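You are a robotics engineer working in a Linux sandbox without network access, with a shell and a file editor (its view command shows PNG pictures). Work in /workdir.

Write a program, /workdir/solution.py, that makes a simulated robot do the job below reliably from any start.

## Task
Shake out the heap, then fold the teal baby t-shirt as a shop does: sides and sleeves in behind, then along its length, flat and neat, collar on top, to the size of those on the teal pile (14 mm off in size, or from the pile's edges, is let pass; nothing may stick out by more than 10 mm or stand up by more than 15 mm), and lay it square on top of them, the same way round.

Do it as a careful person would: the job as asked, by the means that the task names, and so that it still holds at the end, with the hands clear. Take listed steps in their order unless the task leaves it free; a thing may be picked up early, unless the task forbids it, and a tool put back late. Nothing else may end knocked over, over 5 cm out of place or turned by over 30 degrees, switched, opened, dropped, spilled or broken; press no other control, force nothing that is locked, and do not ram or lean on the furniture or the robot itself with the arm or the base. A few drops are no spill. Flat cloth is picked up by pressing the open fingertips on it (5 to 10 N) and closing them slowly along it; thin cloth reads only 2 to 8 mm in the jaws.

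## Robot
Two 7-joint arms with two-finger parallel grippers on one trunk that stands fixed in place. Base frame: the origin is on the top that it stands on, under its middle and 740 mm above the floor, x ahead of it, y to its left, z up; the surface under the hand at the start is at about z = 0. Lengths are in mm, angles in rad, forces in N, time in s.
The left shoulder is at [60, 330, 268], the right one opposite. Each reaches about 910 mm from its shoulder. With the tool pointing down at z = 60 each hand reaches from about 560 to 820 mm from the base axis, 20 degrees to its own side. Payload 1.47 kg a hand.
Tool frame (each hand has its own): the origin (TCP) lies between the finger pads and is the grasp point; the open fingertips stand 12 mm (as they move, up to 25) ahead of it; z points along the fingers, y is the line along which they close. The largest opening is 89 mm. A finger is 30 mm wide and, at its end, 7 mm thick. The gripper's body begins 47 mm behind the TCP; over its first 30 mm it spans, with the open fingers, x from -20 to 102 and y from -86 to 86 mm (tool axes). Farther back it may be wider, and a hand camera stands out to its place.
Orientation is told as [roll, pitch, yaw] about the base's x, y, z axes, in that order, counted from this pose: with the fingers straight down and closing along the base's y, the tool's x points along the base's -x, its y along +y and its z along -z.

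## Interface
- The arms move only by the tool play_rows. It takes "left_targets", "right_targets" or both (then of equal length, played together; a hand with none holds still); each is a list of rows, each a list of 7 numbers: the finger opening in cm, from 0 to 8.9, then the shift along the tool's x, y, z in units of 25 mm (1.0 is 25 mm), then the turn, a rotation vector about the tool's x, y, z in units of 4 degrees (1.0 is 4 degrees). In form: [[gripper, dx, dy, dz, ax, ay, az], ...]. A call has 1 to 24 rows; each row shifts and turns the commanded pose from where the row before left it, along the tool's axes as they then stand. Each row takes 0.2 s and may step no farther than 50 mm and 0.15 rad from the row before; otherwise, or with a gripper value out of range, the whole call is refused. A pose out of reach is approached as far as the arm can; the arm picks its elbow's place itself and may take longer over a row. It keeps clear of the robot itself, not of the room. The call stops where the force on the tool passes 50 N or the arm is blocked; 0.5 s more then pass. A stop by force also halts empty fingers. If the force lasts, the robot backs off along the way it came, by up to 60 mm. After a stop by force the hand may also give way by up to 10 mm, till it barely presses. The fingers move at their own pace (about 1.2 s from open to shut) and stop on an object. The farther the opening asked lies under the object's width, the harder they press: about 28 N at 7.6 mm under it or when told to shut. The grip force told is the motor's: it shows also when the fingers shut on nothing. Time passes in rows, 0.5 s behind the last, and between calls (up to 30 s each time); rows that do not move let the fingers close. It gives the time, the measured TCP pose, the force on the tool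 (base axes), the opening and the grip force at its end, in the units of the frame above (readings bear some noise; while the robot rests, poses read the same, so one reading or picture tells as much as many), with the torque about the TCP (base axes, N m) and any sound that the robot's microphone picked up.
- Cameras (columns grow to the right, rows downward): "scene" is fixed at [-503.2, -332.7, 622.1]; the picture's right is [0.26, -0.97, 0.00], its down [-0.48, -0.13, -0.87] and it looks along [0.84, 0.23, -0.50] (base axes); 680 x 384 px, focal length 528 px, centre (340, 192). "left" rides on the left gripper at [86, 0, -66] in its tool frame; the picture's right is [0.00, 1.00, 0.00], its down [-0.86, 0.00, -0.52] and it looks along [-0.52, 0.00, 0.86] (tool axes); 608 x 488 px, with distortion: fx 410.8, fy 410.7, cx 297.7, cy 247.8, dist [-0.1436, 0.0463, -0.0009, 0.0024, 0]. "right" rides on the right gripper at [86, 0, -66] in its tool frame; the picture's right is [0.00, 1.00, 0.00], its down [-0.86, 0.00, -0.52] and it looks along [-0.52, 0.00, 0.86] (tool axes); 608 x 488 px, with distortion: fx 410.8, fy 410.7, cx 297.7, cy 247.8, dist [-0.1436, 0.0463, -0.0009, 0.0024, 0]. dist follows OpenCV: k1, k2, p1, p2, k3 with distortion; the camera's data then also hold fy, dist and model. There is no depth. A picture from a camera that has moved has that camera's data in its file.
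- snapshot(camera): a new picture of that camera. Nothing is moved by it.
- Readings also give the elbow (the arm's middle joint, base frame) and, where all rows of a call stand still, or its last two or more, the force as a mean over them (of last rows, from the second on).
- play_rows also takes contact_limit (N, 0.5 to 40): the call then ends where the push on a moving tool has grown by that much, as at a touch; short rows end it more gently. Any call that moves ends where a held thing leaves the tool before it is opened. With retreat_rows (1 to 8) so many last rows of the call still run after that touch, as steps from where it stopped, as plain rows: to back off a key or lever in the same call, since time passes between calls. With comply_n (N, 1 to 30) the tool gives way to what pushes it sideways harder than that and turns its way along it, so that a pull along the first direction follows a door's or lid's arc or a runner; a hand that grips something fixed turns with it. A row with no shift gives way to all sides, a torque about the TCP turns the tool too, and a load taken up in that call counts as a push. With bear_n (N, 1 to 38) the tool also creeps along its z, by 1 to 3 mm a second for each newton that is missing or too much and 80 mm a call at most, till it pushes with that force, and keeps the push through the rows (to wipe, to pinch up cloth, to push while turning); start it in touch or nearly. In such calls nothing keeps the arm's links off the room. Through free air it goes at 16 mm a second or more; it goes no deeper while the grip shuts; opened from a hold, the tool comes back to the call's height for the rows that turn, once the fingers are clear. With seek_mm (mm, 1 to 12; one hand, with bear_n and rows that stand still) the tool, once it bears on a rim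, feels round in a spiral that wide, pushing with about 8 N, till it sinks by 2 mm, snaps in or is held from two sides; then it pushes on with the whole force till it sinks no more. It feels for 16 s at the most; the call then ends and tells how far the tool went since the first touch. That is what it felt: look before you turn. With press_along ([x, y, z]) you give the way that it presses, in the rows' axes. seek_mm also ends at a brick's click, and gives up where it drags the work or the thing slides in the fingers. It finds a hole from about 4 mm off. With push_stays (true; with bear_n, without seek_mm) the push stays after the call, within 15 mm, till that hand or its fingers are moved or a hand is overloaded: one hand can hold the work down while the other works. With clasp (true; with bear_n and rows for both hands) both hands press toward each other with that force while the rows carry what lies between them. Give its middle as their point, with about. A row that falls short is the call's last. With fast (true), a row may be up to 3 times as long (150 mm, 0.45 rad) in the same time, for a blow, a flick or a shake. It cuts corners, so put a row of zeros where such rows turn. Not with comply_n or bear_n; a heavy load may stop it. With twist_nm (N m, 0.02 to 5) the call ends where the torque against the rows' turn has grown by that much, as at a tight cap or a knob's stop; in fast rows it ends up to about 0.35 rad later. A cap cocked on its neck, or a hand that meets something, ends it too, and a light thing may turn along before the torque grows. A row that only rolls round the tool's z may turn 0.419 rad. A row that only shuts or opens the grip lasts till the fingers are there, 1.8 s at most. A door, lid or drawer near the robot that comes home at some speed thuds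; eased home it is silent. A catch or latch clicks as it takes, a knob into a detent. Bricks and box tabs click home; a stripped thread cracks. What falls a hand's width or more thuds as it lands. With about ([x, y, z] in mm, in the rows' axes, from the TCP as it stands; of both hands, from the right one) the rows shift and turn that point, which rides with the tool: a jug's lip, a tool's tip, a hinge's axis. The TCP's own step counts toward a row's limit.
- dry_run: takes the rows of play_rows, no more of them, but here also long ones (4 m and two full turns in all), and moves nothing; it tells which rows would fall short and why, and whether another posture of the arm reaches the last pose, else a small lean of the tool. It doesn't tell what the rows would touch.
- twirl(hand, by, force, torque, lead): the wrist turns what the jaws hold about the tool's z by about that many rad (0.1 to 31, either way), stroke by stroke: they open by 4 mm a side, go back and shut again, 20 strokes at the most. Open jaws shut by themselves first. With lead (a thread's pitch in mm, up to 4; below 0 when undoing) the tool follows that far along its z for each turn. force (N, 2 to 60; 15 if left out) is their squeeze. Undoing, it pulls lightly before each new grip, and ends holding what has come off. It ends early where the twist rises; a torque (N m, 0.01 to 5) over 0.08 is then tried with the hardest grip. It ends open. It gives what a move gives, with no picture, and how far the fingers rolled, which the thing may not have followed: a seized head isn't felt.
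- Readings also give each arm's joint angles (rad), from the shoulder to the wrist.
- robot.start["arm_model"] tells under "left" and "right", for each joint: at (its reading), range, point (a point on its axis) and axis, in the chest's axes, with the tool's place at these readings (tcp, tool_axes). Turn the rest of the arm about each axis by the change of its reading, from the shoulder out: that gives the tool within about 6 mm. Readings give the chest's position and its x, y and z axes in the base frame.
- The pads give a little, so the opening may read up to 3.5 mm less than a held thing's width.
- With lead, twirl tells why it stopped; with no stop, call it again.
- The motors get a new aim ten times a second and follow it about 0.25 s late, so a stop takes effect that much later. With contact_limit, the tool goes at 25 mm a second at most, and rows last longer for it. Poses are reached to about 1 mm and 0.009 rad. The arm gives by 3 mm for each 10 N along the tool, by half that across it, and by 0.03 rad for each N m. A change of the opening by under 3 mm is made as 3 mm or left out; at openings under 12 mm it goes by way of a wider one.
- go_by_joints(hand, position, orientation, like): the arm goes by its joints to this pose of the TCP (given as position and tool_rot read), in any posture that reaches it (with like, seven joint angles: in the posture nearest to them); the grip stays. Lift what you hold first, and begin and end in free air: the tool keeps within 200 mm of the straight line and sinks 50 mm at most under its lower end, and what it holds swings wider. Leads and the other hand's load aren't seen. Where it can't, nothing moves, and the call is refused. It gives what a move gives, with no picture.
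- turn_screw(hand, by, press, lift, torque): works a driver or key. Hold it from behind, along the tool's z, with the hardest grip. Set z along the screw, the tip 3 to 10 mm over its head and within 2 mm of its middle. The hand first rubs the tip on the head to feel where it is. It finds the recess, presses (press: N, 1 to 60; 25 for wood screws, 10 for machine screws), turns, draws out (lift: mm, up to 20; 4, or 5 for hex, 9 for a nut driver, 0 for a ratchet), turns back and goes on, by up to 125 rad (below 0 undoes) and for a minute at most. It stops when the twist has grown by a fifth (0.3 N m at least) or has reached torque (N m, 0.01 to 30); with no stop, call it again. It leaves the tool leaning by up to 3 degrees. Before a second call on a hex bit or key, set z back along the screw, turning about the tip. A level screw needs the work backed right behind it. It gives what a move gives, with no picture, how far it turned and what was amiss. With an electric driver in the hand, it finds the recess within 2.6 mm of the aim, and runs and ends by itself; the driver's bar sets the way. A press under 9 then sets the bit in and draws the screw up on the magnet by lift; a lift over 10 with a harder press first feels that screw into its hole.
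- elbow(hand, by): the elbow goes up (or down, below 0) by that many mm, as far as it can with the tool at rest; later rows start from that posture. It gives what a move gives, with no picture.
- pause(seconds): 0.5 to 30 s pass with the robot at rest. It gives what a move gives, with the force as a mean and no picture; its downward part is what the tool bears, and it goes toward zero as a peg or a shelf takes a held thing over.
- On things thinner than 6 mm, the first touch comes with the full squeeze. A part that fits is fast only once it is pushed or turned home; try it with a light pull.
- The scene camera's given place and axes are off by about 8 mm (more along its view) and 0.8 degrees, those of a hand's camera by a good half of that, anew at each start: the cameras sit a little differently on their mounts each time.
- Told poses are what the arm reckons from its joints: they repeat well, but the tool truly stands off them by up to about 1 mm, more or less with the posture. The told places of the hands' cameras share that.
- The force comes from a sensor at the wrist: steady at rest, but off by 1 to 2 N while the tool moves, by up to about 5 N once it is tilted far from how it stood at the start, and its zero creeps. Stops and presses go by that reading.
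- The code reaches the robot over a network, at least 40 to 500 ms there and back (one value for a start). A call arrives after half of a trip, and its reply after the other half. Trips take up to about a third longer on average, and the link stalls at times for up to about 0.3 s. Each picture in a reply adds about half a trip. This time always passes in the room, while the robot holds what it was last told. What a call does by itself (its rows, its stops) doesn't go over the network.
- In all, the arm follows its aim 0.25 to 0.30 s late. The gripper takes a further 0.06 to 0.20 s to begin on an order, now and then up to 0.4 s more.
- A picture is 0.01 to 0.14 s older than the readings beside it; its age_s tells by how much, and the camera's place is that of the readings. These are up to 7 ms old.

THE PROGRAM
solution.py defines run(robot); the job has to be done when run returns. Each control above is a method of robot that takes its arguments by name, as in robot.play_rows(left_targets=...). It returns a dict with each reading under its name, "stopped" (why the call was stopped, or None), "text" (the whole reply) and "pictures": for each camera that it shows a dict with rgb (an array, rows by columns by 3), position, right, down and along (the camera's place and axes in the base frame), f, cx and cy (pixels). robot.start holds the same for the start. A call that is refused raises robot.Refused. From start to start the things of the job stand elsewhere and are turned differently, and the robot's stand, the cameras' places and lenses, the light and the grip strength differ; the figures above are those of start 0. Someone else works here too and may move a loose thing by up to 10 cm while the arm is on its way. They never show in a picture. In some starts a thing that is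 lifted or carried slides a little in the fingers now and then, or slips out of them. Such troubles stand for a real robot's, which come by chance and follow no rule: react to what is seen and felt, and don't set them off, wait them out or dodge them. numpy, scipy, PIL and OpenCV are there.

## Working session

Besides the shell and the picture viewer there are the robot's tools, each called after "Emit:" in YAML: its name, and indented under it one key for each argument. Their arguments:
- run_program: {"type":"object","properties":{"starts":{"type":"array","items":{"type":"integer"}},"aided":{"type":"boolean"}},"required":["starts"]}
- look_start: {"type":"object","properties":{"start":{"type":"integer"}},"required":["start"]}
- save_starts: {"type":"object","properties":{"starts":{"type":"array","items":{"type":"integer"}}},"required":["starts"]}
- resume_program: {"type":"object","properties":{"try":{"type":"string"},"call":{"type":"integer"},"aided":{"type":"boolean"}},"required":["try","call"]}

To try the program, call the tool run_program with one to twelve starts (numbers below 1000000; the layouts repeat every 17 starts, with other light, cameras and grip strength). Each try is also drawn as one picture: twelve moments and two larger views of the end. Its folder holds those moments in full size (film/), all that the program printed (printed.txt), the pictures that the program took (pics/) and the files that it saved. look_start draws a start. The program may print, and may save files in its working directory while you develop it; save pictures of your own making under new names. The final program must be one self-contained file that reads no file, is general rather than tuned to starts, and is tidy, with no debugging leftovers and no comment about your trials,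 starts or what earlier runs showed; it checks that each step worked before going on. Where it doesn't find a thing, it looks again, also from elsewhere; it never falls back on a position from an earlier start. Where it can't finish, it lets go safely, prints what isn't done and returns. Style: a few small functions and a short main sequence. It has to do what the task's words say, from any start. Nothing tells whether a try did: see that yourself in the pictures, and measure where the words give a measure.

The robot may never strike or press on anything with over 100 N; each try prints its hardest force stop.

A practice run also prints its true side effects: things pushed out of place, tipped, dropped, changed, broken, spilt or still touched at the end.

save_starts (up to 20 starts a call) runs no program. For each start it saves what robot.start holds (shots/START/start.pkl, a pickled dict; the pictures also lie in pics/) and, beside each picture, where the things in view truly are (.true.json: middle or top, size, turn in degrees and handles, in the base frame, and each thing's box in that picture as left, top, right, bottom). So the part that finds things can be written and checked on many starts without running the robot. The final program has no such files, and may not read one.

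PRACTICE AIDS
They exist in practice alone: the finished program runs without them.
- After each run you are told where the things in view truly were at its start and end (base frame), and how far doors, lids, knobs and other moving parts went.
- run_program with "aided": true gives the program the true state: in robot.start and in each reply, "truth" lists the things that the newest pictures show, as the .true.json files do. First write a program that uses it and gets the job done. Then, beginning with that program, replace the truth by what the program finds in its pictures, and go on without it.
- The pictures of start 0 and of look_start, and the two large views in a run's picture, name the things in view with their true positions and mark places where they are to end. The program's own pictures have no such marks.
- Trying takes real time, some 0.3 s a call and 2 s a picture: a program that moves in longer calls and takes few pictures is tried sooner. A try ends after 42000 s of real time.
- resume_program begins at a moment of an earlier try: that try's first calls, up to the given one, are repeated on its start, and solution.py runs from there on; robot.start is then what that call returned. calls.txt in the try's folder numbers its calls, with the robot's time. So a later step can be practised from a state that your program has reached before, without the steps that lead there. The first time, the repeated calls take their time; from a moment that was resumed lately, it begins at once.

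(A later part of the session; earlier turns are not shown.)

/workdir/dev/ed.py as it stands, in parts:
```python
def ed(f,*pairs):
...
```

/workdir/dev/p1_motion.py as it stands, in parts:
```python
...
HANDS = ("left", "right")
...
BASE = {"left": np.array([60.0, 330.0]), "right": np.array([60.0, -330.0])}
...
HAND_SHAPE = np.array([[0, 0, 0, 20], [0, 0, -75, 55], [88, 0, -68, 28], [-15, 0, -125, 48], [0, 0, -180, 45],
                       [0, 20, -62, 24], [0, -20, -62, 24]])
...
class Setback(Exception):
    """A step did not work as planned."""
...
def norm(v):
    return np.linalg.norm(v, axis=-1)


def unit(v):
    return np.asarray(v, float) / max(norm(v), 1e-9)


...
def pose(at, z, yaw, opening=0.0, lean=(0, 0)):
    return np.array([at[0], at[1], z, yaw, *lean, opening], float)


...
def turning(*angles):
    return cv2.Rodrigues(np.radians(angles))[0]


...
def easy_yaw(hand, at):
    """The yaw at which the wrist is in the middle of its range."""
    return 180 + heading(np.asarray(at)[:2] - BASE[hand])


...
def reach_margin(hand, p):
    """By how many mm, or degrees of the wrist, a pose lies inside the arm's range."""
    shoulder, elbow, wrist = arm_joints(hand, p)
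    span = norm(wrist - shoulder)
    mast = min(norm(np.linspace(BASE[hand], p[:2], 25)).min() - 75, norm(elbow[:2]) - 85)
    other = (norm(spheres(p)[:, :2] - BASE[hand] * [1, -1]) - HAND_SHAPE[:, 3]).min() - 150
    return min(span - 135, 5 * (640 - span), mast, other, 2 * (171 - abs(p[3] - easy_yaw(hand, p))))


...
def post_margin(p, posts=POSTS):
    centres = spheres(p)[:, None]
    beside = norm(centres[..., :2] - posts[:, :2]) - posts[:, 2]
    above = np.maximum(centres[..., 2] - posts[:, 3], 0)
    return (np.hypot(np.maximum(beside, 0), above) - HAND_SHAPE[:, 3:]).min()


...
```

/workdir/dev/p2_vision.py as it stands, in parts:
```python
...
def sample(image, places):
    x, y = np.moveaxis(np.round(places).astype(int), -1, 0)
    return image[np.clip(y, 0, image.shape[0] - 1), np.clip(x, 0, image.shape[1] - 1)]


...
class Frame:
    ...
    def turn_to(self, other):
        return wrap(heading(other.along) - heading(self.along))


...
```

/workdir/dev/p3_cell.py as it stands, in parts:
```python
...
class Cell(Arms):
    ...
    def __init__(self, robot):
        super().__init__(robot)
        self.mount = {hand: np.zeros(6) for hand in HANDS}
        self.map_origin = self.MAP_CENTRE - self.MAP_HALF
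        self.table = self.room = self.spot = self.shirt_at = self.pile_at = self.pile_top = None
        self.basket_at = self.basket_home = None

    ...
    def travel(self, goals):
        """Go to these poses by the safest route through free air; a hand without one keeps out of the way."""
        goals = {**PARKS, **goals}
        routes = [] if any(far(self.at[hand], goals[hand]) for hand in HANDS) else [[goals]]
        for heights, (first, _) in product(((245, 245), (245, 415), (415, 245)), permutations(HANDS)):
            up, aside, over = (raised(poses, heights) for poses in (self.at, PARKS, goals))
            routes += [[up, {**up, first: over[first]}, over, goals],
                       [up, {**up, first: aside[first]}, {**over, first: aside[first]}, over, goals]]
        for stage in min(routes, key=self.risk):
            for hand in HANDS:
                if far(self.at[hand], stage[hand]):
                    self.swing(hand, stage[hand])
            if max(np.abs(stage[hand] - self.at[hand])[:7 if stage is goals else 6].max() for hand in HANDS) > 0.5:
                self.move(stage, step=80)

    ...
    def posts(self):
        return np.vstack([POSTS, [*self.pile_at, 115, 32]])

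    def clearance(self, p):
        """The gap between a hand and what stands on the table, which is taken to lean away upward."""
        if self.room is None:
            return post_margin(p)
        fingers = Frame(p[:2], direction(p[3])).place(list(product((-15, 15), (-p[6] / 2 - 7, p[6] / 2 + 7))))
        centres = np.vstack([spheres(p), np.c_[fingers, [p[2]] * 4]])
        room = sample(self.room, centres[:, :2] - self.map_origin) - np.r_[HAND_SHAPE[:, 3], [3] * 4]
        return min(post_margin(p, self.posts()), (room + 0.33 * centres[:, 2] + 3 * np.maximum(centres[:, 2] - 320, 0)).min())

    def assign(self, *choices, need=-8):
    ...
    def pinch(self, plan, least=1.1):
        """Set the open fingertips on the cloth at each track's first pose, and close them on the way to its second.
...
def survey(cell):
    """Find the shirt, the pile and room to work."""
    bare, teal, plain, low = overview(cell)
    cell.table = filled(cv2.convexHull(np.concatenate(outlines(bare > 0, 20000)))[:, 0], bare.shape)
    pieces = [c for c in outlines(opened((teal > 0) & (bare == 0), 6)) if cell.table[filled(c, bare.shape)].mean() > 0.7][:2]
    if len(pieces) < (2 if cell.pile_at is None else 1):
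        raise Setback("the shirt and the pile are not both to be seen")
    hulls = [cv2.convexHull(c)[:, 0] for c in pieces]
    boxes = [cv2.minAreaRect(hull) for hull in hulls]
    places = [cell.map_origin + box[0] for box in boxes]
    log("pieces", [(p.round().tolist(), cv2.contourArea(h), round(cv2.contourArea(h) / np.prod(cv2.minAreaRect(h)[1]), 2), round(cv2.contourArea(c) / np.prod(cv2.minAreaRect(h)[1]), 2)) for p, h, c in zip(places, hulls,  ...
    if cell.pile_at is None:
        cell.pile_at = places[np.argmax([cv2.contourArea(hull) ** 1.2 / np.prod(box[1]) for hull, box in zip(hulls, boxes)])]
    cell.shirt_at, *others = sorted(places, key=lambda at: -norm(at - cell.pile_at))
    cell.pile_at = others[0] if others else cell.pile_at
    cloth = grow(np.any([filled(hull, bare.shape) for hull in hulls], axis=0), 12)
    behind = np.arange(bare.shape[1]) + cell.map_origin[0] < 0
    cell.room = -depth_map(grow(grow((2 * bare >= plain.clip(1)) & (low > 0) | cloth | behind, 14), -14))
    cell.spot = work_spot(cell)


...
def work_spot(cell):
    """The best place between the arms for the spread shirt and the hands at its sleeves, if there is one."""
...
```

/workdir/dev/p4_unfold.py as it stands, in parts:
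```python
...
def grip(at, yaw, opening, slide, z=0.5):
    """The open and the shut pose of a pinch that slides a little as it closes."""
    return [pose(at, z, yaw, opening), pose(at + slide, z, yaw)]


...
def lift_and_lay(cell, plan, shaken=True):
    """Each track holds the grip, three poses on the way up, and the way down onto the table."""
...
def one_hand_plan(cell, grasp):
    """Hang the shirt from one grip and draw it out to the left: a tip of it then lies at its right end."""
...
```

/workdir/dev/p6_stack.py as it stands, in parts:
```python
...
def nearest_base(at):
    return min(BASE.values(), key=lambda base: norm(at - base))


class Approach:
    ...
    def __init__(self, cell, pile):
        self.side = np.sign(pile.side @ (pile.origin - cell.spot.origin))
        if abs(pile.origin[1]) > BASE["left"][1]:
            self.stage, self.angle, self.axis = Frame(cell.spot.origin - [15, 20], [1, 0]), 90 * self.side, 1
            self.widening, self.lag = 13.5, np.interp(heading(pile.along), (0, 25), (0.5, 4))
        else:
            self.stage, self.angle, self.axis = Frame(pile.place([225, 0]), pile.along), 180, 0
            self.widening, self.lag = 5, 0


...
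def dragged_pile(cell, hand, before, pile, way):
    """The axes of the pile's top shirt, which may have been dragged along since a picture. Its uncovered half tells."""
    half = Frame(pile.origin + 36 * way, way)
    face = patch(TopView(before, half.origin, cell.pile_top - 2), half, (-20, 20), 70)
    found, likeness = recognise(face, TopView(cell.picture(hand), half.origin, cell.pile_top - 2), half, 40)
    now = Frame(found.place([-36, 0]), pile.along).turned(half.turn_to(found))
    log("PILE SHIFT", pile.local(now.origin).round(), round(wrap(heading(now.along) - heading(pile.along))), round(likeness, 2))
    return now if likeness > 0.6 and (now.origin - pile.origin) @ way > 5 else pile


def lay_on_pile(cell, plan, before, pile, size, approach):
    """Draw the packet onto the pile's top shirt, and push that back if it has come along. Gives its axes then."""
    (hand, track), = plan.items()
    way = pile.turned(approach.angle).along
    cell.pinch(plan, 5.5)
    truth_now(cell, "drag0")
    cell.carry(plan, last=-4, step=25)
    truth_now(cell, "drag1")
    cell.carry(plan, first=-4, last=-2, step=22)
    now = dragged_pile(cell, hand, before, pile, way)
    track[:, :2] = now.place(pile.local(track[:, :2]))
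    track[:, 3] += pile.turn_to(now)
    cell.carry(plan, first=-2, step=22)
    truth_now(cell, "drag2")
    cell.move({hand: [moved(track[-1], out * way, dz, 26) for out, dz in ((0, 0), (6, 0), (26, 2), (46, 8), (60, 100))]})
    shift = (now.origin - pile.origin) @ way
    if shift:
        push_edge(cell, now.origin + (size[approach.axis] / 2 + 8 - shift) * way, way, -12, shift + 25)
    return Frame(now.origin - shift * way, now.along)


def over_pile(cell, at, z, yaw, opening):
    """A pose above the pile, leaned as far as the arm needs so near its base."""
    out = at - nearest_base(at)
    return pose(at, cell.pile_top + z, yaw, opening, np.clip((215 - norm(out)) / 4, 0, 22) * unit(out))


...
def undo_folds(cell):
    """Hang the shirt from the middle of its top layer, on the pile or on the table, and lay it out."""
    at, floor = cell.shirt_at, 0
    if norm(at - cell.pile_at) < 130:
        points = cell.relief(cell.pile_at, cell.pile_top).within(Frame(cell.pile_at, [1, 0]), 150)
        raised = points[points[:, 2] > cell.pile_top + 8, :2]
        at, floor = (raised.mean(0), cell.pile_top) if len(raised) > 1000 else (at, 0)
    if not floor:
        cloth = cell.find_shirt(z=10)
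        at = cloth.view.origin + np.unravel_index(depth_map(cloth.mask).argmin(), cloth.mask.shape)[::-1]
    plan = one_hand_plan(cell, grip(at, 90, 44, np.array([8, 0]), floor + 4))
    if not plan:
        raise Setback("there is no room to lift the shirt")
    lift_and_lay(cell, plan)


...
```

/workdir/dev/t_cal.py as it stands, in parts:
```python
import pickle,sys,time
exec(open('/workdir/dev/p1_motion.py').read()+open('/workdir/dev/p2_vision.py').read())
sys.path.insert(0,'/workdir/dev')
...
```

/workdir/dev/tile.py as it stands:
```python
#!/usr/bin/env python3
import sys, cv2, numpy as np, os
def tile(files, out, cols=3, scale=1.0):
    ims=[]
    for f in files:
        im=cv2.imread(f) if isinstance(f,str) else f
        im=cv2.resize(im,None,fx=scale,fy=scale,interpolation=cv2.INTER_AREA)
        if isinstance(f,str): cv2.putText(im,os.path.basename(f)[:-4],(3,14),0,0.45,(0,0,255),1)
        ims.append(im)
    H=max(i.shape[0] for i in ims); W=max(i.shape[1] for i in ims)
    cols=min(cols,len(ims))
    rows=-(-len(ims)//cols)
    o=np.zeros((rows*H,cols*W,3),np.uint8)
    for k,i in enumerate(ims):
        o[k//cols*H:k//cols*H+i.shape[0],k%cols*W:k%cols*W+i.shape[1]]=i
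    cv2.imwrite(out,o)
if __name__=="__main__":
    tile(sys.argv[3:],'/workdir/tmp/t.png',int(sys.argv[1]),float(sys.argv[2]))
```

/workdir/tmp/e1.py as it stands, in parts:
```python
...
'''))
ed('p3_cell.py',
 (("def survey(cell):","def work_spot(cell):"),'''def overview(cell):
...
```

```bash
cd /workdir; ls runs | tail -30; ls runs/057_start410 runs/057_start410/film; cat dev/dbg.py; cat dev/x6.py; cat dev/sum.sh; cat dev/mock.py
```

```text
053_start367
053_start369
053_start370
053_start373
054_start374
054_start375
054_start377
054_start378
054_start380
054_start382
054_start383
054_start385
054_start386
054_start388
054_start389
054_start390
055_start2
056_start376
056_start379
056_start381
056_start384
056_start387
056_start396
056_start398
056_start401
056_start404
057_start393
057_start410
057_start427
057_start444
runs/057_start410:
calls.txt
cell.pkl
film
film.png
finds.pkl
log.txt
o01_t125.png
o02_t136.png
o03_t146.png
o04_t178.png
o05_t212.png
o06_t249.png
o07_t283.png
o08_t320.png
o09_t350.png
o10_t383.png
o11_t396.png
o12_t428.png
o13_t440.png
o14_t472.png
o15_h.png
o16_h.png
o17_h.png
o18_t672.png
o19_t682.png
o20_t725.png
o21_t760.png
pics
printed.txt
s_basket71.png
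solution.py

runs/057_start410/film:
00_0s.png
01_43s.png
02_77s.png
03_103s.png
04_146s.png
05_208s.png
06_289s.png
07_405s.png
08_492s.png
09_577s.png
10_675s.png
11_761s.png

# ---- debugging wrappers (development only)
import time, pickle
LOG = open("log.txt", "w")
T0 = time.time()
def log(*a):
    print(*a, file=LOG, flush=True)
_move = Arms.move
LAST = [0, 0]
def _logged(self, paths, step=45.0, **o):
    try:
        _move(self, paths, step, **o)
    except Setback as e:
        log("  SETBACK", e, "|", self.reading["text"][:900].replace("\n", " "), self.reading["left_joint angles"], self.reading["right_joint angles"])
        raise
    finally:
        r = self.reading
        if r["time_s"] - LAST[0] > 8 and LAST[1] < 2:
            LAST[1] += 1
            log("  SLOW", r["text"].replace("\n", " ")[420:1300])
        LAST[0] = r["time_s"]
        log("  mv t=%.1f real=%.0f" % (r["time_s"], time.time() - T0), *["%s cmd%s got%s yaw%.0f w%.1f F%s" % (h[0], np.round(np.atleast_2d(paths[h])[-1]).astype(int).tolist(), np.round(r[h + "_position"]).astype(int).tolist(), np.degrees(r[h + "_tool_rot"][2]), r[h + "_gripper_width"], np.round(r[h + "_ft_force"]).astype(int).tolist()) for h in paths], r["stopped"] or "")
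Arms.move = _logged
COUNT = [0]
TRUTH = {}
_picture = Cell.picture
def _pic(self, hand):
    r = self.robot.snapshot(camera=hand)
    t = r.get("truth")
    for x in (t["things"] if isinstance(t, dict) else t or []):
        if x["name"].startswith("teal"):
            TRUTH.update(x)
            log("   truth", np.array(x["own_corners"]).astype(int).tolist(), [int(v) for v in x["neck"]], x["lies_open"], "top", x["top_z"], "corners", np.array(x["corners"]).astype(int).tolist())
    piles = [(np.array(x["centre"]).astype(int).tolist(), int(x["yaw"] + 90)) for x in (t["things"] if isinstance(t, dict) else t or []) if x["name"].startswith("folded")]
    if piles and piles != TRUTH.get("piles"):
        TRUTH["piles"] = piles
        log("   piles", sorted(piles, key=lambda p: -p[0][2]))
    return remounted(r["pictures"][hand], self.mount[hand])
Cell.picture = _pic
def _refusals(robot):
    go = robot.go_by_joints
    def wrapped(**k):
        try:
            return go(**k)
        except robot.Refused as e:
            log("  REFUSED", k["hand"], np.round(k["position"]), np.round(k["orientation"], 2), str(e)[:200])
            raise
    return wrapped
def draw(cloth, tag="", marks=(), lines=(), half=260):
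    v = cloth.view
    im = v.rgb[..., ::-1].copy()
    for l in lines:
        cv2.polylines(im, [np.round(np.array(l) - v.origin).astype(np.int32)], True, (255, 0, 255), 1)
    for m in marks:
        cv2.circle(im, tuple(int(c) for c in np.round(m - v.origin)), 4, (0, 0, 255), 1)
    c = np.round(cloth.centre - v.origin).astype(int)
    im = cv2.getRectSubPix(im, (2 * half, 2 * half), (float(c[0]), float(c[1])))
    COUNT[0] += 1
    cv2.imwrite("o%02d_%s.png" % (COUNT[0], tag), im.transpose(1, 0, 2)[::-1, ::-1])
def side_shot(cell, hand, tag):
    COUNT[0] += 1
    cv2.imwrite("o%02d_%s.png" % (COUNT[0], tag), cell.picture(hand)["rgb"][::-1, ::-1, ::-1])
SAVED = []
_find = Cell.find
def _found(self, near, z, height, *a):
    c = _find(self, near, z, height, *a)
    SAVED.append((c.view.picture, c.centre, z, dict(TRUTH)))
    pickle.dump(SAVED, open("finds.pkl", "wb"))
    f, mis = fit_body(c)
    log("find", COUNT[0] + 1, c.centre.round(), c.area, "whole" if c.whole else "CUT", "up" if c.face_up else "", "hem None misfit", round(mis, 1))
    draw(c, "t%.0f" % self.reading["time_s"], [c.outline[i] for i, _, _ in c.corners()], [f.place(PATTERN)] if mis < 12 else [])
    return c
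Cell.find = _found
STARTS = [[374.7, -462.1, 355.7], [433.7, -445.7, 295.3], [462.0, 34.8, 275.1], [413.5, -484.4, 287.4], [360.6, -529.4, 347.4], [367.0, -525.1, 308.3], [325.5, -423.1, 366.8], [390.4, -531.2, 339.7], [371.1, -453.5, 341.2], [383.0, -513.5, 352.3], [363.3, -536.4, 328.1], [394.2, -505.4, 332.9], [353.3, -486.7, 363.5], [356.9, -532.2, 320.0], [419.4, -484.4, 324.4], [379.1, -401.7, 312.0], [415.4, -470.9, 286.8]]
def oblique(cell, at, z):
    """side view from the right hand"""
    yaw = 90 if at[1] > -200 else 270
    p = np.array([min(max(at[0], 275), 280), at[1] + (-150 if yaw == 90 else 170)])
    cell.travel({"right": pose(p, z + 83 + 30 * (yaw == 270), wrist_yaw("right", p, yaw), OPEN, -15 * direction(yaw))})
    side_shot(cell, "right", "side")

def draw_relief(r, floor):
    col = cv2.applyColorMap(np.clip((r.height - floor) * 6, 0, 255).astype(np.uint8), cv2.COLORMAP_JET); col[~r.sure] = 0
    COUNT[0] += 1
    cv2.imwrite("o%02d_h.png" % COUNT[0], cv2.resize(col, (520, 520)).transpose(1, 0, 2)[::-1, ::-1])
    SAVED.extend((p, r.origin + 130, floor, dict(TRUTH)) for p in r.pictures)
    pickle.dump(SAVED, open("finds.pkl", "wb"))
_swing = Arms.swing
def _swung(self, hand, goal):
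    t = self.reading["time_s"]
    if not hasattr(self, "_wrapped"):
        self._wrapped = True
        try: self.robot.go_by_joints = _refusals(self.robot)
        except Exception as e: log("no wrap", e)
    try:
        _swing(self, hand, goal)
    finally:
        r = self.reading
        LAST[0] = r["time_s"]
        log("  mv swing %s %s dt%.1f J%s" % (hand, goal.round().astype(int).tolist(), r["time_s"] - t, np.round(r[hand + "_joint angles"], 1).tolist()), r["stopped"] or "")
Arms.swing = _swung
def truth_now(cell, tag, save=False):
    r = cell.robot.snapshot(camera="scene")
    t = r.get("truth")
    for x in (t["things"] if isinstance(t, dict) else t or []):
        if x["name"].startswith("teal"):
            log("T", tag, np.array(x["own_corners"]).astype(int).tolist(), [int(v) for v in x["neck"]], x["lies_open"], "top", x["top_z"])
    log("T   piles", sorted([(np.array(x["centre"]).astype(int).tolist(), int(x["yaw"] + 90)) for x in (t["things"] if isinstance(t, dict) else t or []) if x["name"].startswith("folded")], key=lambda p: -p[0][2]))
    if save:
        cv2.imwrite("s_%s.png" % tag, r["pictures"]["scene"]["rgb"][..., ::-1])

def judge(cell, cloth):
    """true corners of the shirt in the frame of the pile's top shirt"""
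    c, a = max(TRUTH.get("piles", [([200, -550, 30], 0)]), key=lambda p: p[0][2])
    f = Frame(c[:2], direction(a))
    if "corners" in TRUTH:
        log("JUDGE corners", f.local(np.array(TRUTH["corners"])[:, :2]).round().astype(int).tolist(), "own", f.local(np.array(TRUTH["own_corners"])[:, :2]).round().astype(int).tolist(),
            "neck", f.local(np.array(TRUTH["neck"][:2])).round(), "top", TRUTH["top_z"] - 40, "pile", c, a)
    im = TopView(cloth.view.picture, f.origin, 52, (200, 200))
    rgb = im.rgb[..., ::-1].copy()
    m = np.c_[-f.side * 0.5, -f.along * 0.5, f.place([130, 130]) - im.origin]
    rgb = cv2.warpAffine(rgb, m, (520, 520), flags=cv2.WARP_INVERSE_MAP | cv2.INTER_LINEAR)
    cv2.rectangle(rgb, (260 - 163, 260 - 178), (260 + 163, 260 + 178), (255, 0, 255), 1)
    COUNT[0] += 1
    cv2.imwrite("o%02d_judge.png" % COUNT[0], rgb)

class TimeUp(Exception): pass
def check_time(cell, spare=0):
    if cell.reading["time_s"] > UNTIL - spare: raise TimeUp
_run = run
def run(robot):
    try:
        _run(robot)
    except TimeUp:
        log("TIME UP")
    print("real", round(time.time() - T0))
import traceback
def save_cell(cell):
    pickle.dump(dict(mount=cell.mount, table=cell.table, room=cell.room.astype(np.float16), spot=(cell.spot.origin,cell.spot.along), pile_at=cell.pile_at), open("cell.pkl", "wb"))
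def check_time(c): pass
UNTIL = 1e9
import re, glob, os
def resumed(robot, pattern="0[34]*"):
    t = robot.start["time_s"]
    best = []
    for f in glob.glob("/workdir/runs/%s_start*/log.txt" % pattern):
        if not os.path.exists(f.replace("log.txt", "cell.pkl")): continue
        text = open(f).read()
        for m in re.finditer(r"  mv t=(\S+) .*r cmd(\[.*?\]) got(\[.*?\]).*\n", text):
            if abs(float(m[1]) - t) < 4 and norm(np.array(eval(m[3])) - robot.start["right_position"]) < 2.5:
                best.append((abs(float(m[1]) - t), f, m.end(), text))
    _, f, at, text = min(best)
    cell = Cell(robot)
    cell.__dict__.update(pickle.load(open(f.replace("log.txt", "cell.pkl"), "rb")))
    cell.room = cell.room.astype(float)
    m = re.search(r"^pile \[(.*?)\] (\S+) \[(.*?)\] (\S+)", text, re.M)
    cell.pile_top = float(m[4])
    name = f.split("/")[-2]
    NAME.append(name)
    count = "/workdir/tmp/count_" + name
    n = int(open(count).read()) if os.path.exists(count) else 0
    try: open(count, "w").write(str(n + 1))
    except OSError as e: print("no count", e)
    print(name, "variant", n)
    return cell, Frame(np.array(m[1].split(), float), direction(float(m[2]))), np.array(m[3].split(), float), text[:at], text[at:], n
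def staged(cell, size):
    cloth, packet, s = find_packet(cell)
    bee = Frame(cloth.yellow.mean(0), packet.along)
    collar, chest = (patch(cloth.view, bee, along, 65, cloth.view.light) for along in ((72, 115), (40, 60)))
    print("size", (s - size).round(), "hem shows", (s[0] / 2 - packet.local(cloth.yellow.mean(0))[0] - PRINT_TO_COLLAR).round(), "collar", round(np.percentile(collar, 3) / np.median(chest), 2), "top", TRUTH.get("top_z"), packet.origin.round())
    return cloth, packet, s
def release_test(cell, size, n):
    way = direction(cell.at["left"][3] - 90)
    way *= -np.sign(way[0])
    cell.shirt_at = (cell.at["left"][:2] + cell.at["right"][:2]) / 2 - 35 * way
    cell.release(HANDS, 26 * way)
    try: finished_packet(cell, size)
    except Setback as e: print(e)
    staged(cell, size)
def drag_test(cell, pile, size, before, n):
    hand = "right"
    F = pickle.load(open("/workdir/runs/%s/finds.pkl" % NAME[0], "rb"))
    picture = [f[0] for f in F if norm(f[1] - pile.origin) < 30 and f[2] == cell.pile_top - 20][0]
    side = leading_side(cell, pile); way = side * pile.side
    width = size[1] + float(re.findall(r"staged \[\s*\S+\s+(\S+?)\s*\]", before)[-1])
    held, yaw = width / 2 - 34, cell.at[hand][3]
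    ramp = [(-116, 87, 12), (-71, 90, 14), (-41, 90, 20), (-10, 59, 28), (16, 14, 35)]
    track = np.array([pose(pile.origin + (held + a) * way, cell.pile_top + z, yaw, 0, l * way) for a, z, l in ramp])
    global drag_plan
    drag_plan = lambda *a: {hand: track}
    cell.pinch = lambda *a: None
    carry = cell.carry
    cell.carry = lambda plan, **k: None if k.get("last") == -4 else carry(plan, **k)
    pic = [f for f in F if f[2] == 12][-1]
    view = TopView(pic[0], pic[1], 12, (280, 280))
    cloth = min([Cloth(view, k) for k in outlines(grow(grow(view.teal, 2), -2))], key=lambda k: norm(k.centre - pic[1]))
    packet = box(cloth, print_direction(cloth))[0]
    face = patch(TopView(pic[0], packet.origin, 22), packet, (-65, 65), 65)
    pile = lay_on_pile(cell, None, 0, picture, pile, size)
    try: neaten(cell, face, pile, size)
    except Setback as e: print(e)
NAME = []
WATCH = False
def run(robot):
    cell, pile, size, before, after, n = resumed(robot)
    if after.startswith("T drag1"):
        drag_test(cell, pile, size, before, n)
    else:
        release_test(cell, size, n)
#!/bin/bash
# sum.sh RUN : course of each start
cd /workdir; for d in $(ls -d runs/$1_start* | sort -t t -k3 -n); do echo "== ${d#*start}"; awk '/^  mv t=/{split($2,a,"=");t=a[2]} /^(WAY|FLAT|UNDO|SWEEP|DONE|TUCK)/{printf "%s; ", $0} /SETBACK|REFUSED/{printf "[%s t=%s]\n", substr($0,1,110), t} /^strip/{s=substr($0,1,17)} /^hem at/{printf "\n   %s %s ", s, substr($0,1,18)} /^(staged|collar)/{printf "%s ", $0} /^ON PILE/{printf "\n   %s ", $0} /^RELIEF/{printf "%s ", $NF}' $d/log.txt; echo; done
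"""Kinematic stand-in that replays saved pictures: python3 mock.py <survey run> <picture files...>"""
import sys,os,glob,pickle,json,runpy,cv2,numpy as np
from scipy.spatial.transform import Rotation as Ro
os.makedirs('/workdir/tmp/mock',exist_ok=True); os.chdir('/workdir/tmp/mock')
def loadpic(f):
    j=json.load(open(f[:-4]+'.json')); p={k:(np.array(v) if isinstance(v,list) else v) for k,v in j.items()}
    p['rgb']=cv2.imread(f)[...,::-1]; return p
def pics(run): return [f for f in sorted(glob.glob(f'/workdir/runs/{run}/pics/*.png')) if not os.path.basename(f).startswith('000') and 'scene' not in f]
D=np.diag([-1.,1,-1])
class Robot:
    class Refused(Exception): pass
    def __init__(s,start,files):
        s.start=pickle.load(open(f'/workdir/shots/{start}/start.pkl','rb')); s.r={k:v for k,v in s.start.items() if k!='pictures'}; s.files=files; s.r['stopped']=None; s.r['text']=''
    def snapshot(s,camera):
        f=s.files.pop(0) if len(s.files)>1 and camera!="scene" else s.files[0]
        return dict(pictures={camera:loadpic(f)})
    def elbow(s,hand,by): return dict(s.r)
    def go_by_joints(s,hand,position,orientation,like):
        s.r[hand+'_position']=list(position); s.r[hand+'_tool_rot']=list(orientation); s.r['stopped']=None; s.r['time_s']+=2; return dict(s.r)
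    def pause(s,seconds): return dict(s.r)
    def play_rows(s,fast=False,contact_limit=None,bear_n=None,**t):
        s.r['stopped']=None
        for k,rows in t.items():
            h=k[:-8]; p=np.array(s.r[h+'_position'],float); R=Ro.from_euler('xyz',s.r[h+'_tool_rot']).as_matrix()@D
            assert 1<=len(rows)<=24
            for w,*v in rows:
                v=np.array(v); m=3 if fast else 1
                assert 0<=w<=8.9 and np.linalg.norm(v[:3])*25<=50*m and np.radians(4*np.linalg.norm(v[3:]))<=0.15*m,(w,v)
                p=p+R@v[:3]*25; R=R@Ro.from_rotvec(v[3:]*4,degrees=True).as_matrix()
            s.r[h+'_position']=p.tolist(); s.r[h+'_tool_rot']=Ro.from_matrix(R@D).as_euler('xyz').tolist(); s.r[h+'_gripper_width']=max(4,w*10)
        if contact_limit: s.r['stopped']='touch, as was asked'
        s.r['time_s']+=0.2*len(rows)+0.7
        return dict(s.r)
if __name__=='__main__':
    files=[]
    for a in sys.argv[2:]:
        run,idx=a.split(':'); P=pics(run)
        for i in idx.split(','):
            files+=P[int(i.split('~')[0]):int(i.split('~')[1])] if '~' in i else [P[int(i)]]
    G=runpy.run_path('/workdir/solution.py'); g=G['run'].__globals__; fs=g['fold_sides']
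    if os.environ.get('SIDE'): g['fold_sides']=lambda c,cl,f,w,side: fs(c,cl,f,w,1)
    G['run'](Robot(int(sys.argv[1]),files))
```

```bash
cd /workdir; python3 dev/tile.py 4 0.8 runs/057_start410/o1[2-9]*.png runs/057_start427/o1[0-7]*.png 2>&1 | tail -2; ls runs/057_start427; dev/sum.sh 057
```

```text
calls.txt
cell.pkl
film
film.png
finds.pkl
log.txt
o01_t138.png
o02_t150.png
o03_t162.png
o04_t195.png
o05_t233.png
o06_t269.png
o07_t307.png
o08_t339.png
o09_t375.png
o10_t409.png
o11_t421.png
o12_t452.png
o13_h.png
o14_h.png
pics
printed.txt
s_basket78.png
solution.py
== 393
WAY one tip; WAY two tips; WAY collar; WAY hem; FLAT; 
   strip [345. 166.] hem at [43. -1.] [ staged [-1.  8.] bee 135.0 collar 0.8 [  SETBACK stopped in row 9 (right hand): the force on the tool passed its limit at 75 N (the readings are from t=422.1]
[ROUND SETBACK Setback('stopped in row 9 (right hand): the force on the tool passed its limit at 75 N (the read t=424.7]
UNDO; WAY one tip; WAY two tips; WAY across; WAY collar; WAY one tip; WAY two tips; WAY across; 
== 410
WAY one tip; WAY two tips; WAY across; WAY collar; WAY hem; FLAT; 
   strip [348. 162.] hem at [47. -2.] [ staged [1. 2.] bee 143.0 collar 0.8 40.0 37.0 38.0 [  REFUSED right [  25. -224.  257.] [-0.38 -0.05  0.21] it found no way there; nothing moved t=559.3]
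[  SETBACK the right hand fell short by 54 mm | time_s: 573.7 left_position: [260.1, 460.4, 340.3] left_tool_ro t=572.0]
[ROUND SETBACK Setback('the right hand fell short by 54 mm')  t=573.7]
UNDO; WAY one tip; [  REFUSED right [ 260. -460.  353.] [0.   0.   3.14] it found no way there; nothing moved t=714.1]
WAY two tips; 
== 427
WAY one tip; WAY two tips; WAY collar; WAY hem; FLAT; 
   strip [347. 163.] hem at [49. -6.] [ staged [-5.  3.] bee 143.0 collar 0.8 32.0 32.0 [  REFUSED right [  13. -225.  257.] [-0.38 -0.02  0.36] it found no way there; nothing moved t=529.4]
[  SETBACK the right hand fell short by 47 mm | time_s: 544.0 left_position: [260.2, 460.0, 340.7] left_tool_ro t=542.7]
[ROUND SETBACK Setback('the right hand fell short by 47 mm')  t=544.0]
UNDO; [ROUND SETBACK Setback('there is no room to lift the shirt')  t=602.3]
UNDO; [ROUND SETBACK Setback('there is no room to lift the shirt')  t=662.1]
UNDO; [ROUND SETBACK Setback('there is no room to lift the shirt')  t=721.5]
UNDO; [ROUND SETBACK Setback('there is no room to lift the shirt')  t=780.5]

== 444
WAY one tip; WAY two tips; WAY collar; FLAT; [ROUND SETBACK Setback('stopped (left hand): the force on the tool passed its limit at 136 N (the readings are  t=276.5]
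UNDO; WAY one tip; WAY two tips; WAY across; WAY collar; WAY hem; FLAT; 
```

View /workdir/runs/057_start410/film.png

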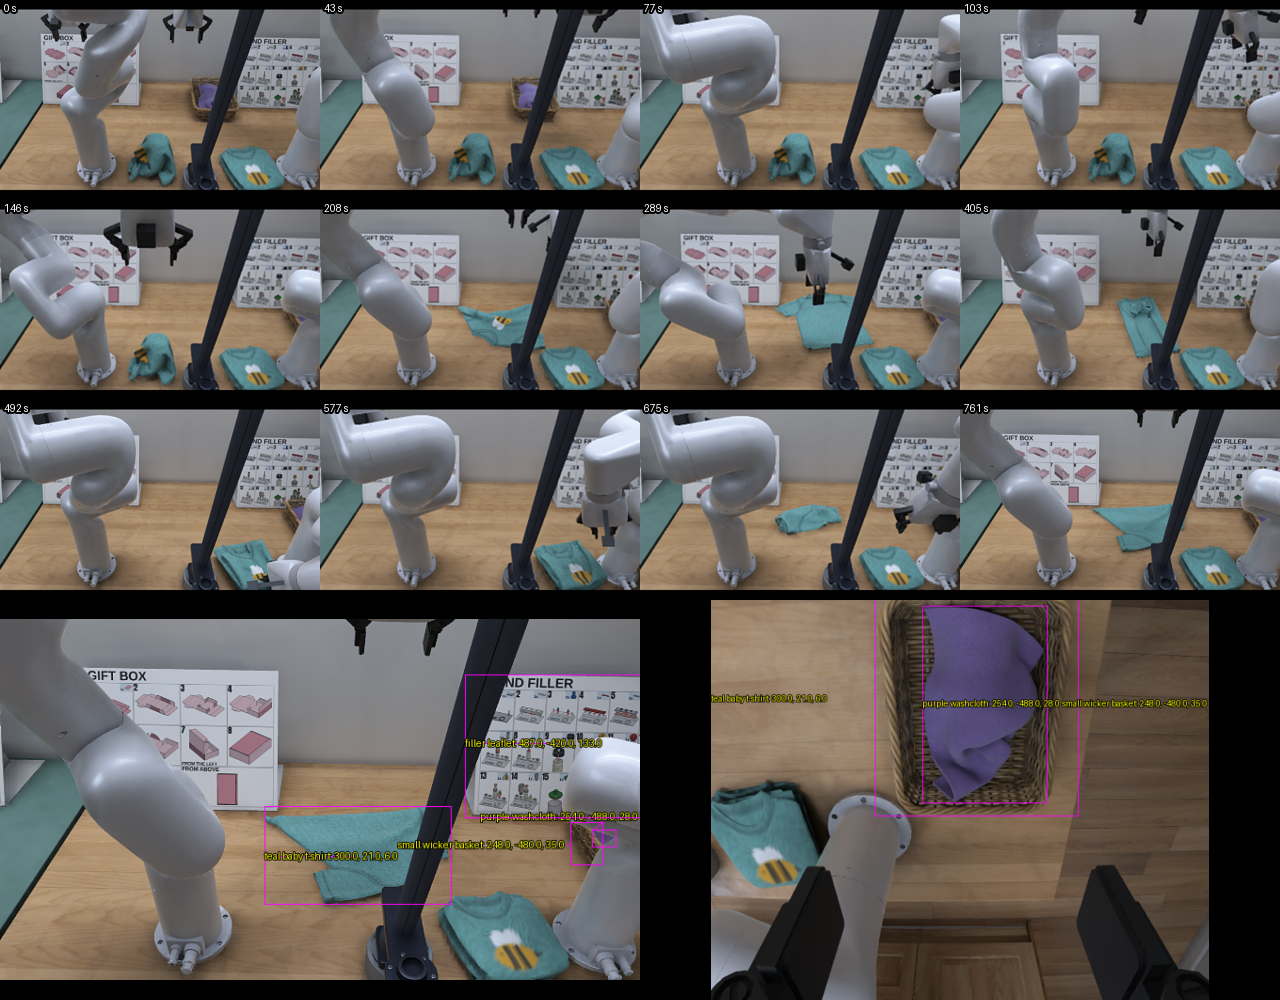

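View /workdir/tmp/t.png

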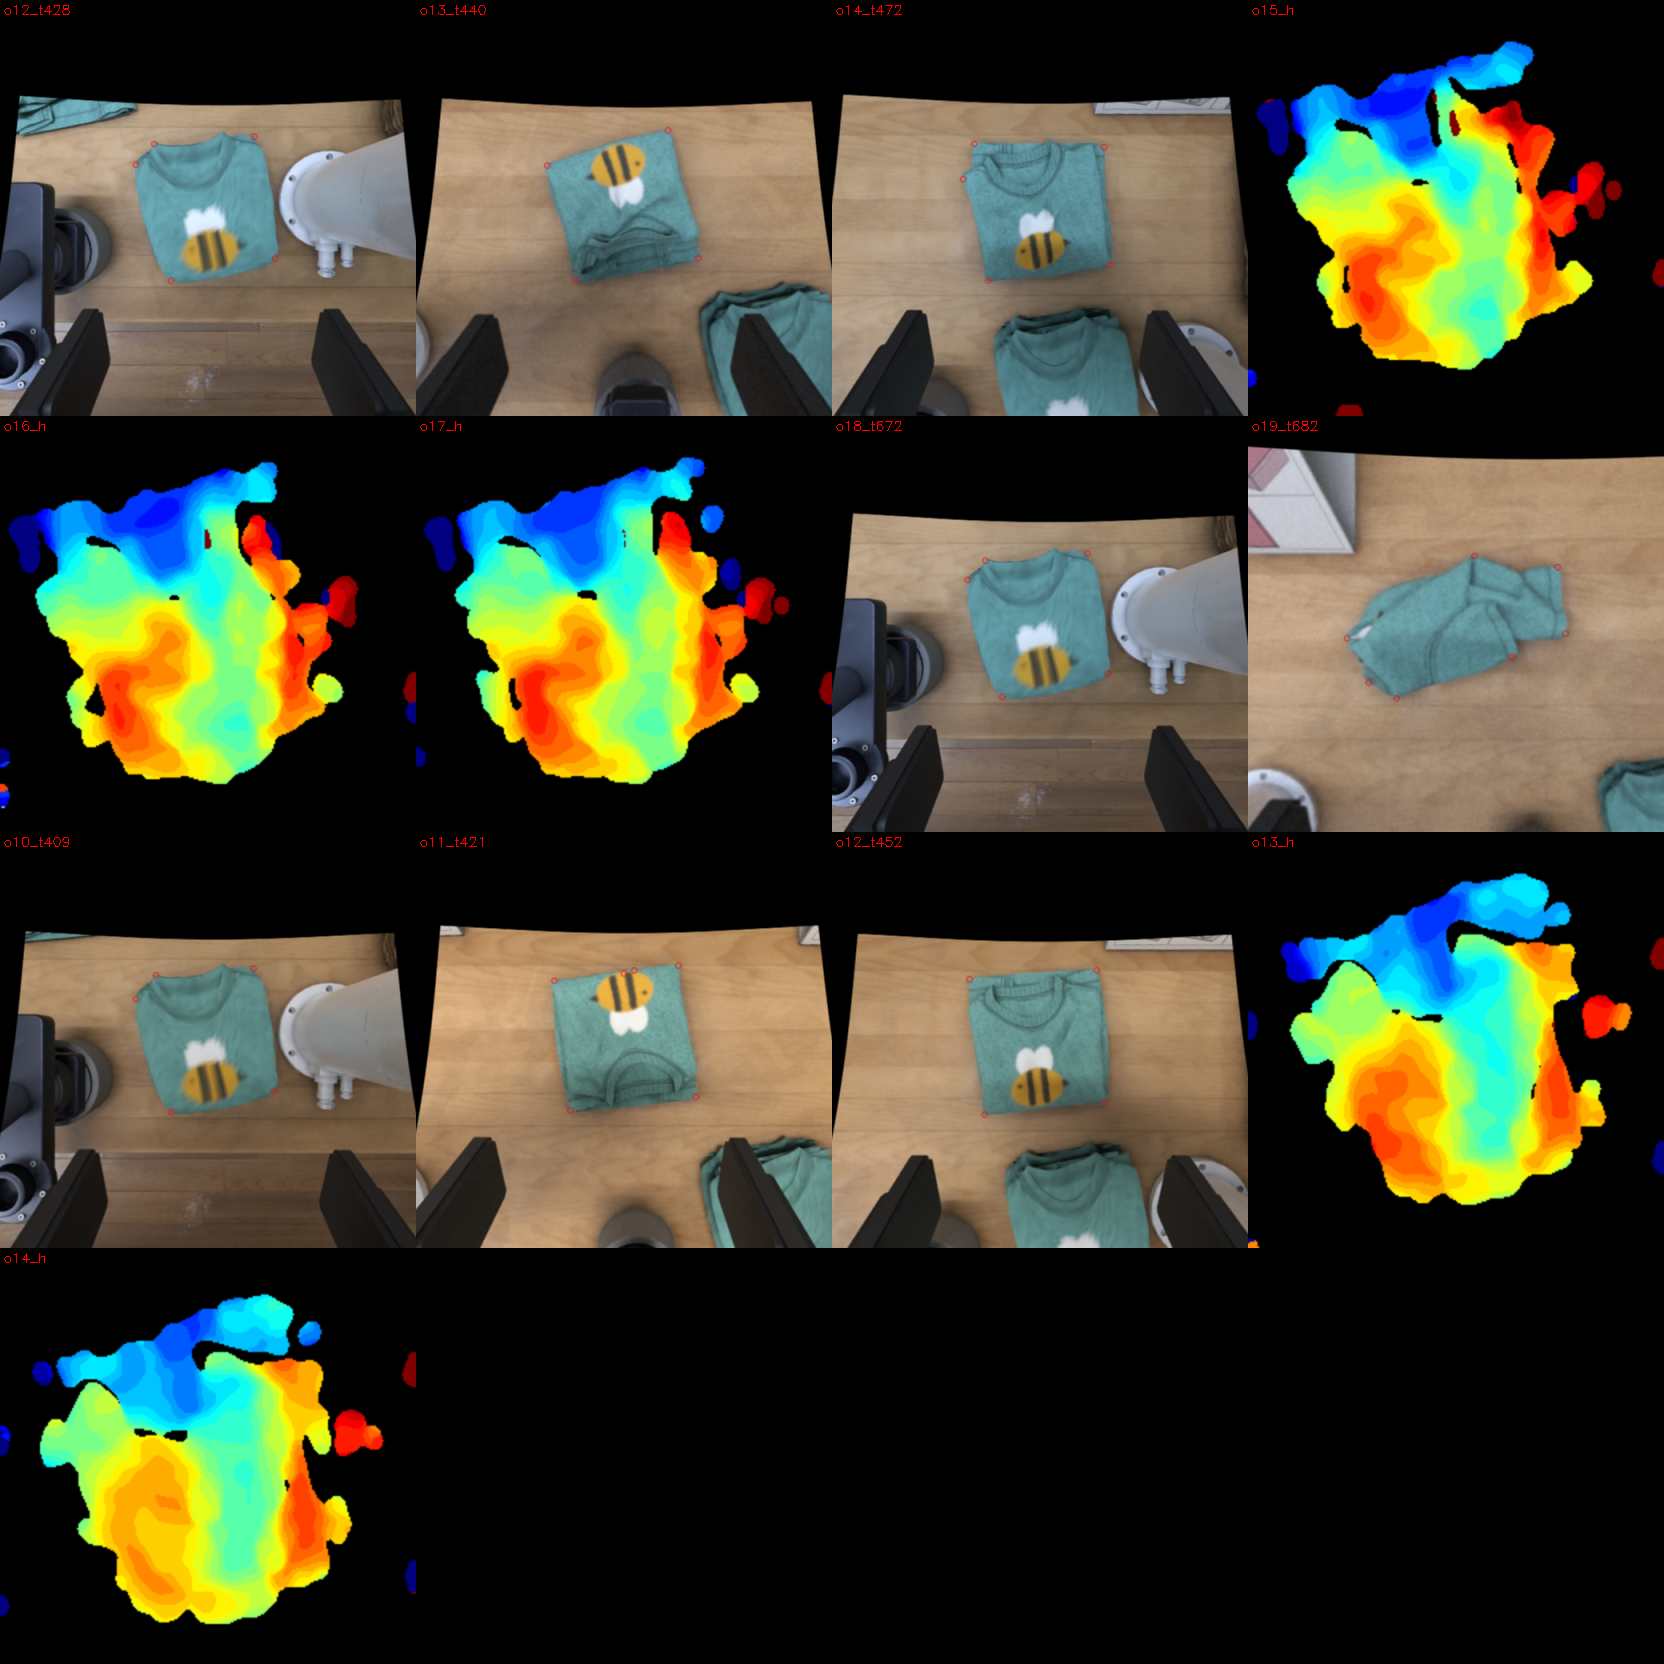

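```bash
cd /workdir; cat dev/ed.py; PYTHONPATH=/workdir/dev python3 - <<'E'
from ed import ed
ed('p1_motion.py',
("    return min(span - 135, 5 * (640 - span), mast, other, 2 * (171 - abs(p[3] - easy_yaw(hand, p))))",
 "    own = 3 * (norm(p[:2] - BASE[hand]) - 125)\n    return min(span - 135, 5 * (640 - span), mast, other, own, 2 * (171 - abs(p[3] - easy_yaw(hand, p))))"))
ed('p3_cell.py',
("self.table = self.room = self.spot =","self.table = self.room = self.wall = self.spot ="),
("""            routes += [[up, {**up, first: over[first]}, over, goals],
""","""            halfway = {hand: (up[hand] + over[hand]) / 2 for hand in HANDS}
            routes += [[up, {**up, first: over[first]}, over, goals],
                       [up, {**up, first: halfway[first]}, {**up, first: over[first]}, {**halfway, first: over[first]}, over, goals],
"""),
("""        \"\"\"The gap between a hand and what stands on the table, which is taken to lean away upward.\"\"\"""",
 """        \"\"\"The gap between a hand and the wall, or what stands on the table, which is taken to lean away upward.\"\"\""""),
("""        room = sample(self.room, centres[:, :2] - self.map_origin) - np.r_[HAND_SHAPE[:, 3], [3] * 4]
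        return min(post_margin(p, self.posts()), (room + 0.33 * centres[:, 2] + 3 * np.maximum(centres[:, 2] - 320, 0)).min())
""","""        room = sample(self.room, centres[:, :2] - self.map_origin) + 0.33 * centres[:, 2] + 3 * np.maximum(centres[:, 2] - 320, 0)
        return min(post_margin(p, self.posts()), *(np.minimum(room, self.wall - centres[:, 0]) - [*HAND_SHAPE[:, 3], 3, 3, 3, 3]))
"""),
("""    cell.spot = work_spot(cell)
""","""    cell.wall = cell.map_origin[0] + np.flatnonzero((cell.room > 30).any(0)).max() + 40
    cell.spot = work_spot(cell)
"""))
ed('p6_stack.py',
("    return now if likeness > 0.6 and (now.origin - pile.origin) @ way > 5 else pile",
 "    return now if likeness > 0.6 and abs(pile.turn_to(now)) < 6 and (now.origin - pile.origin) @ way > 5 else pile"),
("""    \"\"\"A pose above the pile, leaned as far as the arm needs so near its base.\"\"\"
    out = at - nearest_base(at)
    return pose(at, cell.pile_top + z,""","""    \"\"\"A pose above the pile, leaned and kept off as far as the arm needs so near its base.\"\"\"
    out = at - nearest_base(at)
    return pose(at + max(130 - norm(out), 0) * unit(out), cell.pile_top + z,"""),
("""    plan = one_hand_plan(cell, grip(at, 90, 44, np.array([8, 0]), floor + 4))
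    if not plan:
        raise Setback("there is no room to lift the shirt")
    lift_and_lay(cell, plan)
""","""    for shift in (0, 25, 45):
        plan = one_hand_plan(cell, grip(at + shift * unit(cell.spot.origin - at), 90, 44, np.array([8, 0]), floor + 4))
        if plan:
            return lift_and_lay(cell, plan)
    raise Setback("there is no room to lift the shirt")
"""),
("    cell.pinch(plan, 5.5)","    cell.pinch(plan, approach.thickness)"),
("""    It sets out from `stage` and travels at `angle` to its length. On the way it widens and lags in turning.\"\"\"""",
 """    It sets out from `stage` and travels at `angle` to its length, held by an edge of some thickness.
    On the way it widens and lags in turning.\"\"\""""),
("self.widening, self.lag = 13.5,","self.thickness, self.widening, self.lag = 5.5, 13.5,"),
("self.widening, self.lag = 5, 0","self.thickness, self.widening, self.lag = 3, 8, 0"))
E
grep -n "SETBACK" runs/057_start410/log.txt | cut -c1-1200; grep -n -B8 "REFUSED right \[  25" runs/057_start410/log.txt | cut -c1-250
```

```text
def ed(f,*pairs):
    s=open('/workdir/dev/'+f).read()
    for a,b in pairs:
        if isinstance(a,tuple):
            i=s.index(a[0]); j=s.index(a[1],i) if a[1] else len(s); s=s[:i]+b+s[j:]
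        else:
            assert s.count(a)==1,(f,s.count(a),a)
            s=s.replace(a,b)
    open('/workdir/dev/'+f,'w').write(s)
280:  SETBACK the right hand fell short by 54 mm | time_s: 573.7 left_position: [260.1, 460.4, 340.3] left_tool_rot: [0.0, 0.0, 3.14] left_ft_force: [-0.9, 0.0, -0.2] left_wrist_torque: [0.0, -0.13, 0.0] left_gripper_width: 88.8 left_finger_force: 0.2 left_joint angles: [-0.548, -0.822, -0.017, 2.382, -0.012, 1.581, -0.562] left_elbow: [-93.0, 237.0, 505.8] right_position: [33.1, -214.7, 208.4] right_tool_rot: [-0.316, -0.218, -0.187] right_ft_force: [0.3, -0.8, -0.5] right_wrist_torque: [0.08, 0.03, -0.02] right_gripper_width: 19.7 right_finger_force: 0.0 right_joint angles: [1.857, -0.972, 0.014, 2.796, -0.028, 1.696, -1.056] right_elbow: [119.0, -534.0, 476.9] right hand out of reach, approached as far as the arm can: row 2 (row 2: the arm would meet the robot's body; short by 53.0 mm and 0.0 rad) left joints allow a turn about the tool's z of: [4.363, -5.411] right joints allow a turn about the tool's z of: [2.269, -1.571] chest posi [-0.548, -0.822, -0.017, 2.382, -0.012, 1.581, -0.562] [1.857, -0.972, 0.014, 2.796, -0.028, 1.696, -1.056]
282:ROUND SETBACK Setback('the right hand fell short by 54 mm') 
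268-  mv t=549.3 real=1910 l cmd[260, 460, 328, 180, 0, 0, 89] got[260, 460, 340] yaw180 w88.8 F[0, 0, 0] r cmd[102, -206, 245, 371, 7, 20, 20] got[106, -198, 269] yaw9 w19.9 F[0, -1, 0] 
269-  mv swing right [30, -131, 245, 180, -24, 0, 89] dt5.7 J[2.1, -0.8, 0.0, 2.6, -0.3, 1.6, 2.2] 
270-  mv t=556.5 real=1915 l cmd[260, 460, 328, 180, 0, 0, 89] got[260, 460, 340] yaw180 w88.8 F[-1, 0, 0] r cmd[30, -131, 245, 180, -24, 0, 89] got[24, -130, 256] yaw180 w88.8 F[0, 0, 0] 
271-   truth [[121, -90, 50], [131, -182, 49], [55, -157, 53], [25, -128, 54]] [105, -139, 46] 0.3 top 78.0 corners [[-54, -119, 53], [-10, -257, 52], [148, -223, 43], [110, -61, 30]]
272-  mv t=559.3 real=1918 l cmd[260, 460, 328, 180, 0, 0, 89] got[260, 460, 340] yaw180 w88.8 F[-1, 0, 0] r cmd[36, -198, 245, 150, -21, 12, 89] got[32, -195, 256] yaw150 w88.8 F[0, 0, -1] 
273-   truth [[121, -90, 50], [131, -182, 49], [55, -157, 53], [25, -128, 54]] [105, -139, 46] 0.3 top 78.0 corners [[-54, -119, 53], [-10, -257, 52], [148, -223, 43], [110, -61, 30]]
274-RELIEF [10. 24. 33. 38.] [-35. -46.] true 38.0
275-  assign least 14 {'right': [26.0, -228.0, 82.0, 371.0]}
276:  REFUSED right [  25. -224.  257.] [-0.38 -0.05  0.21] it found no way there; nothing moved
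```

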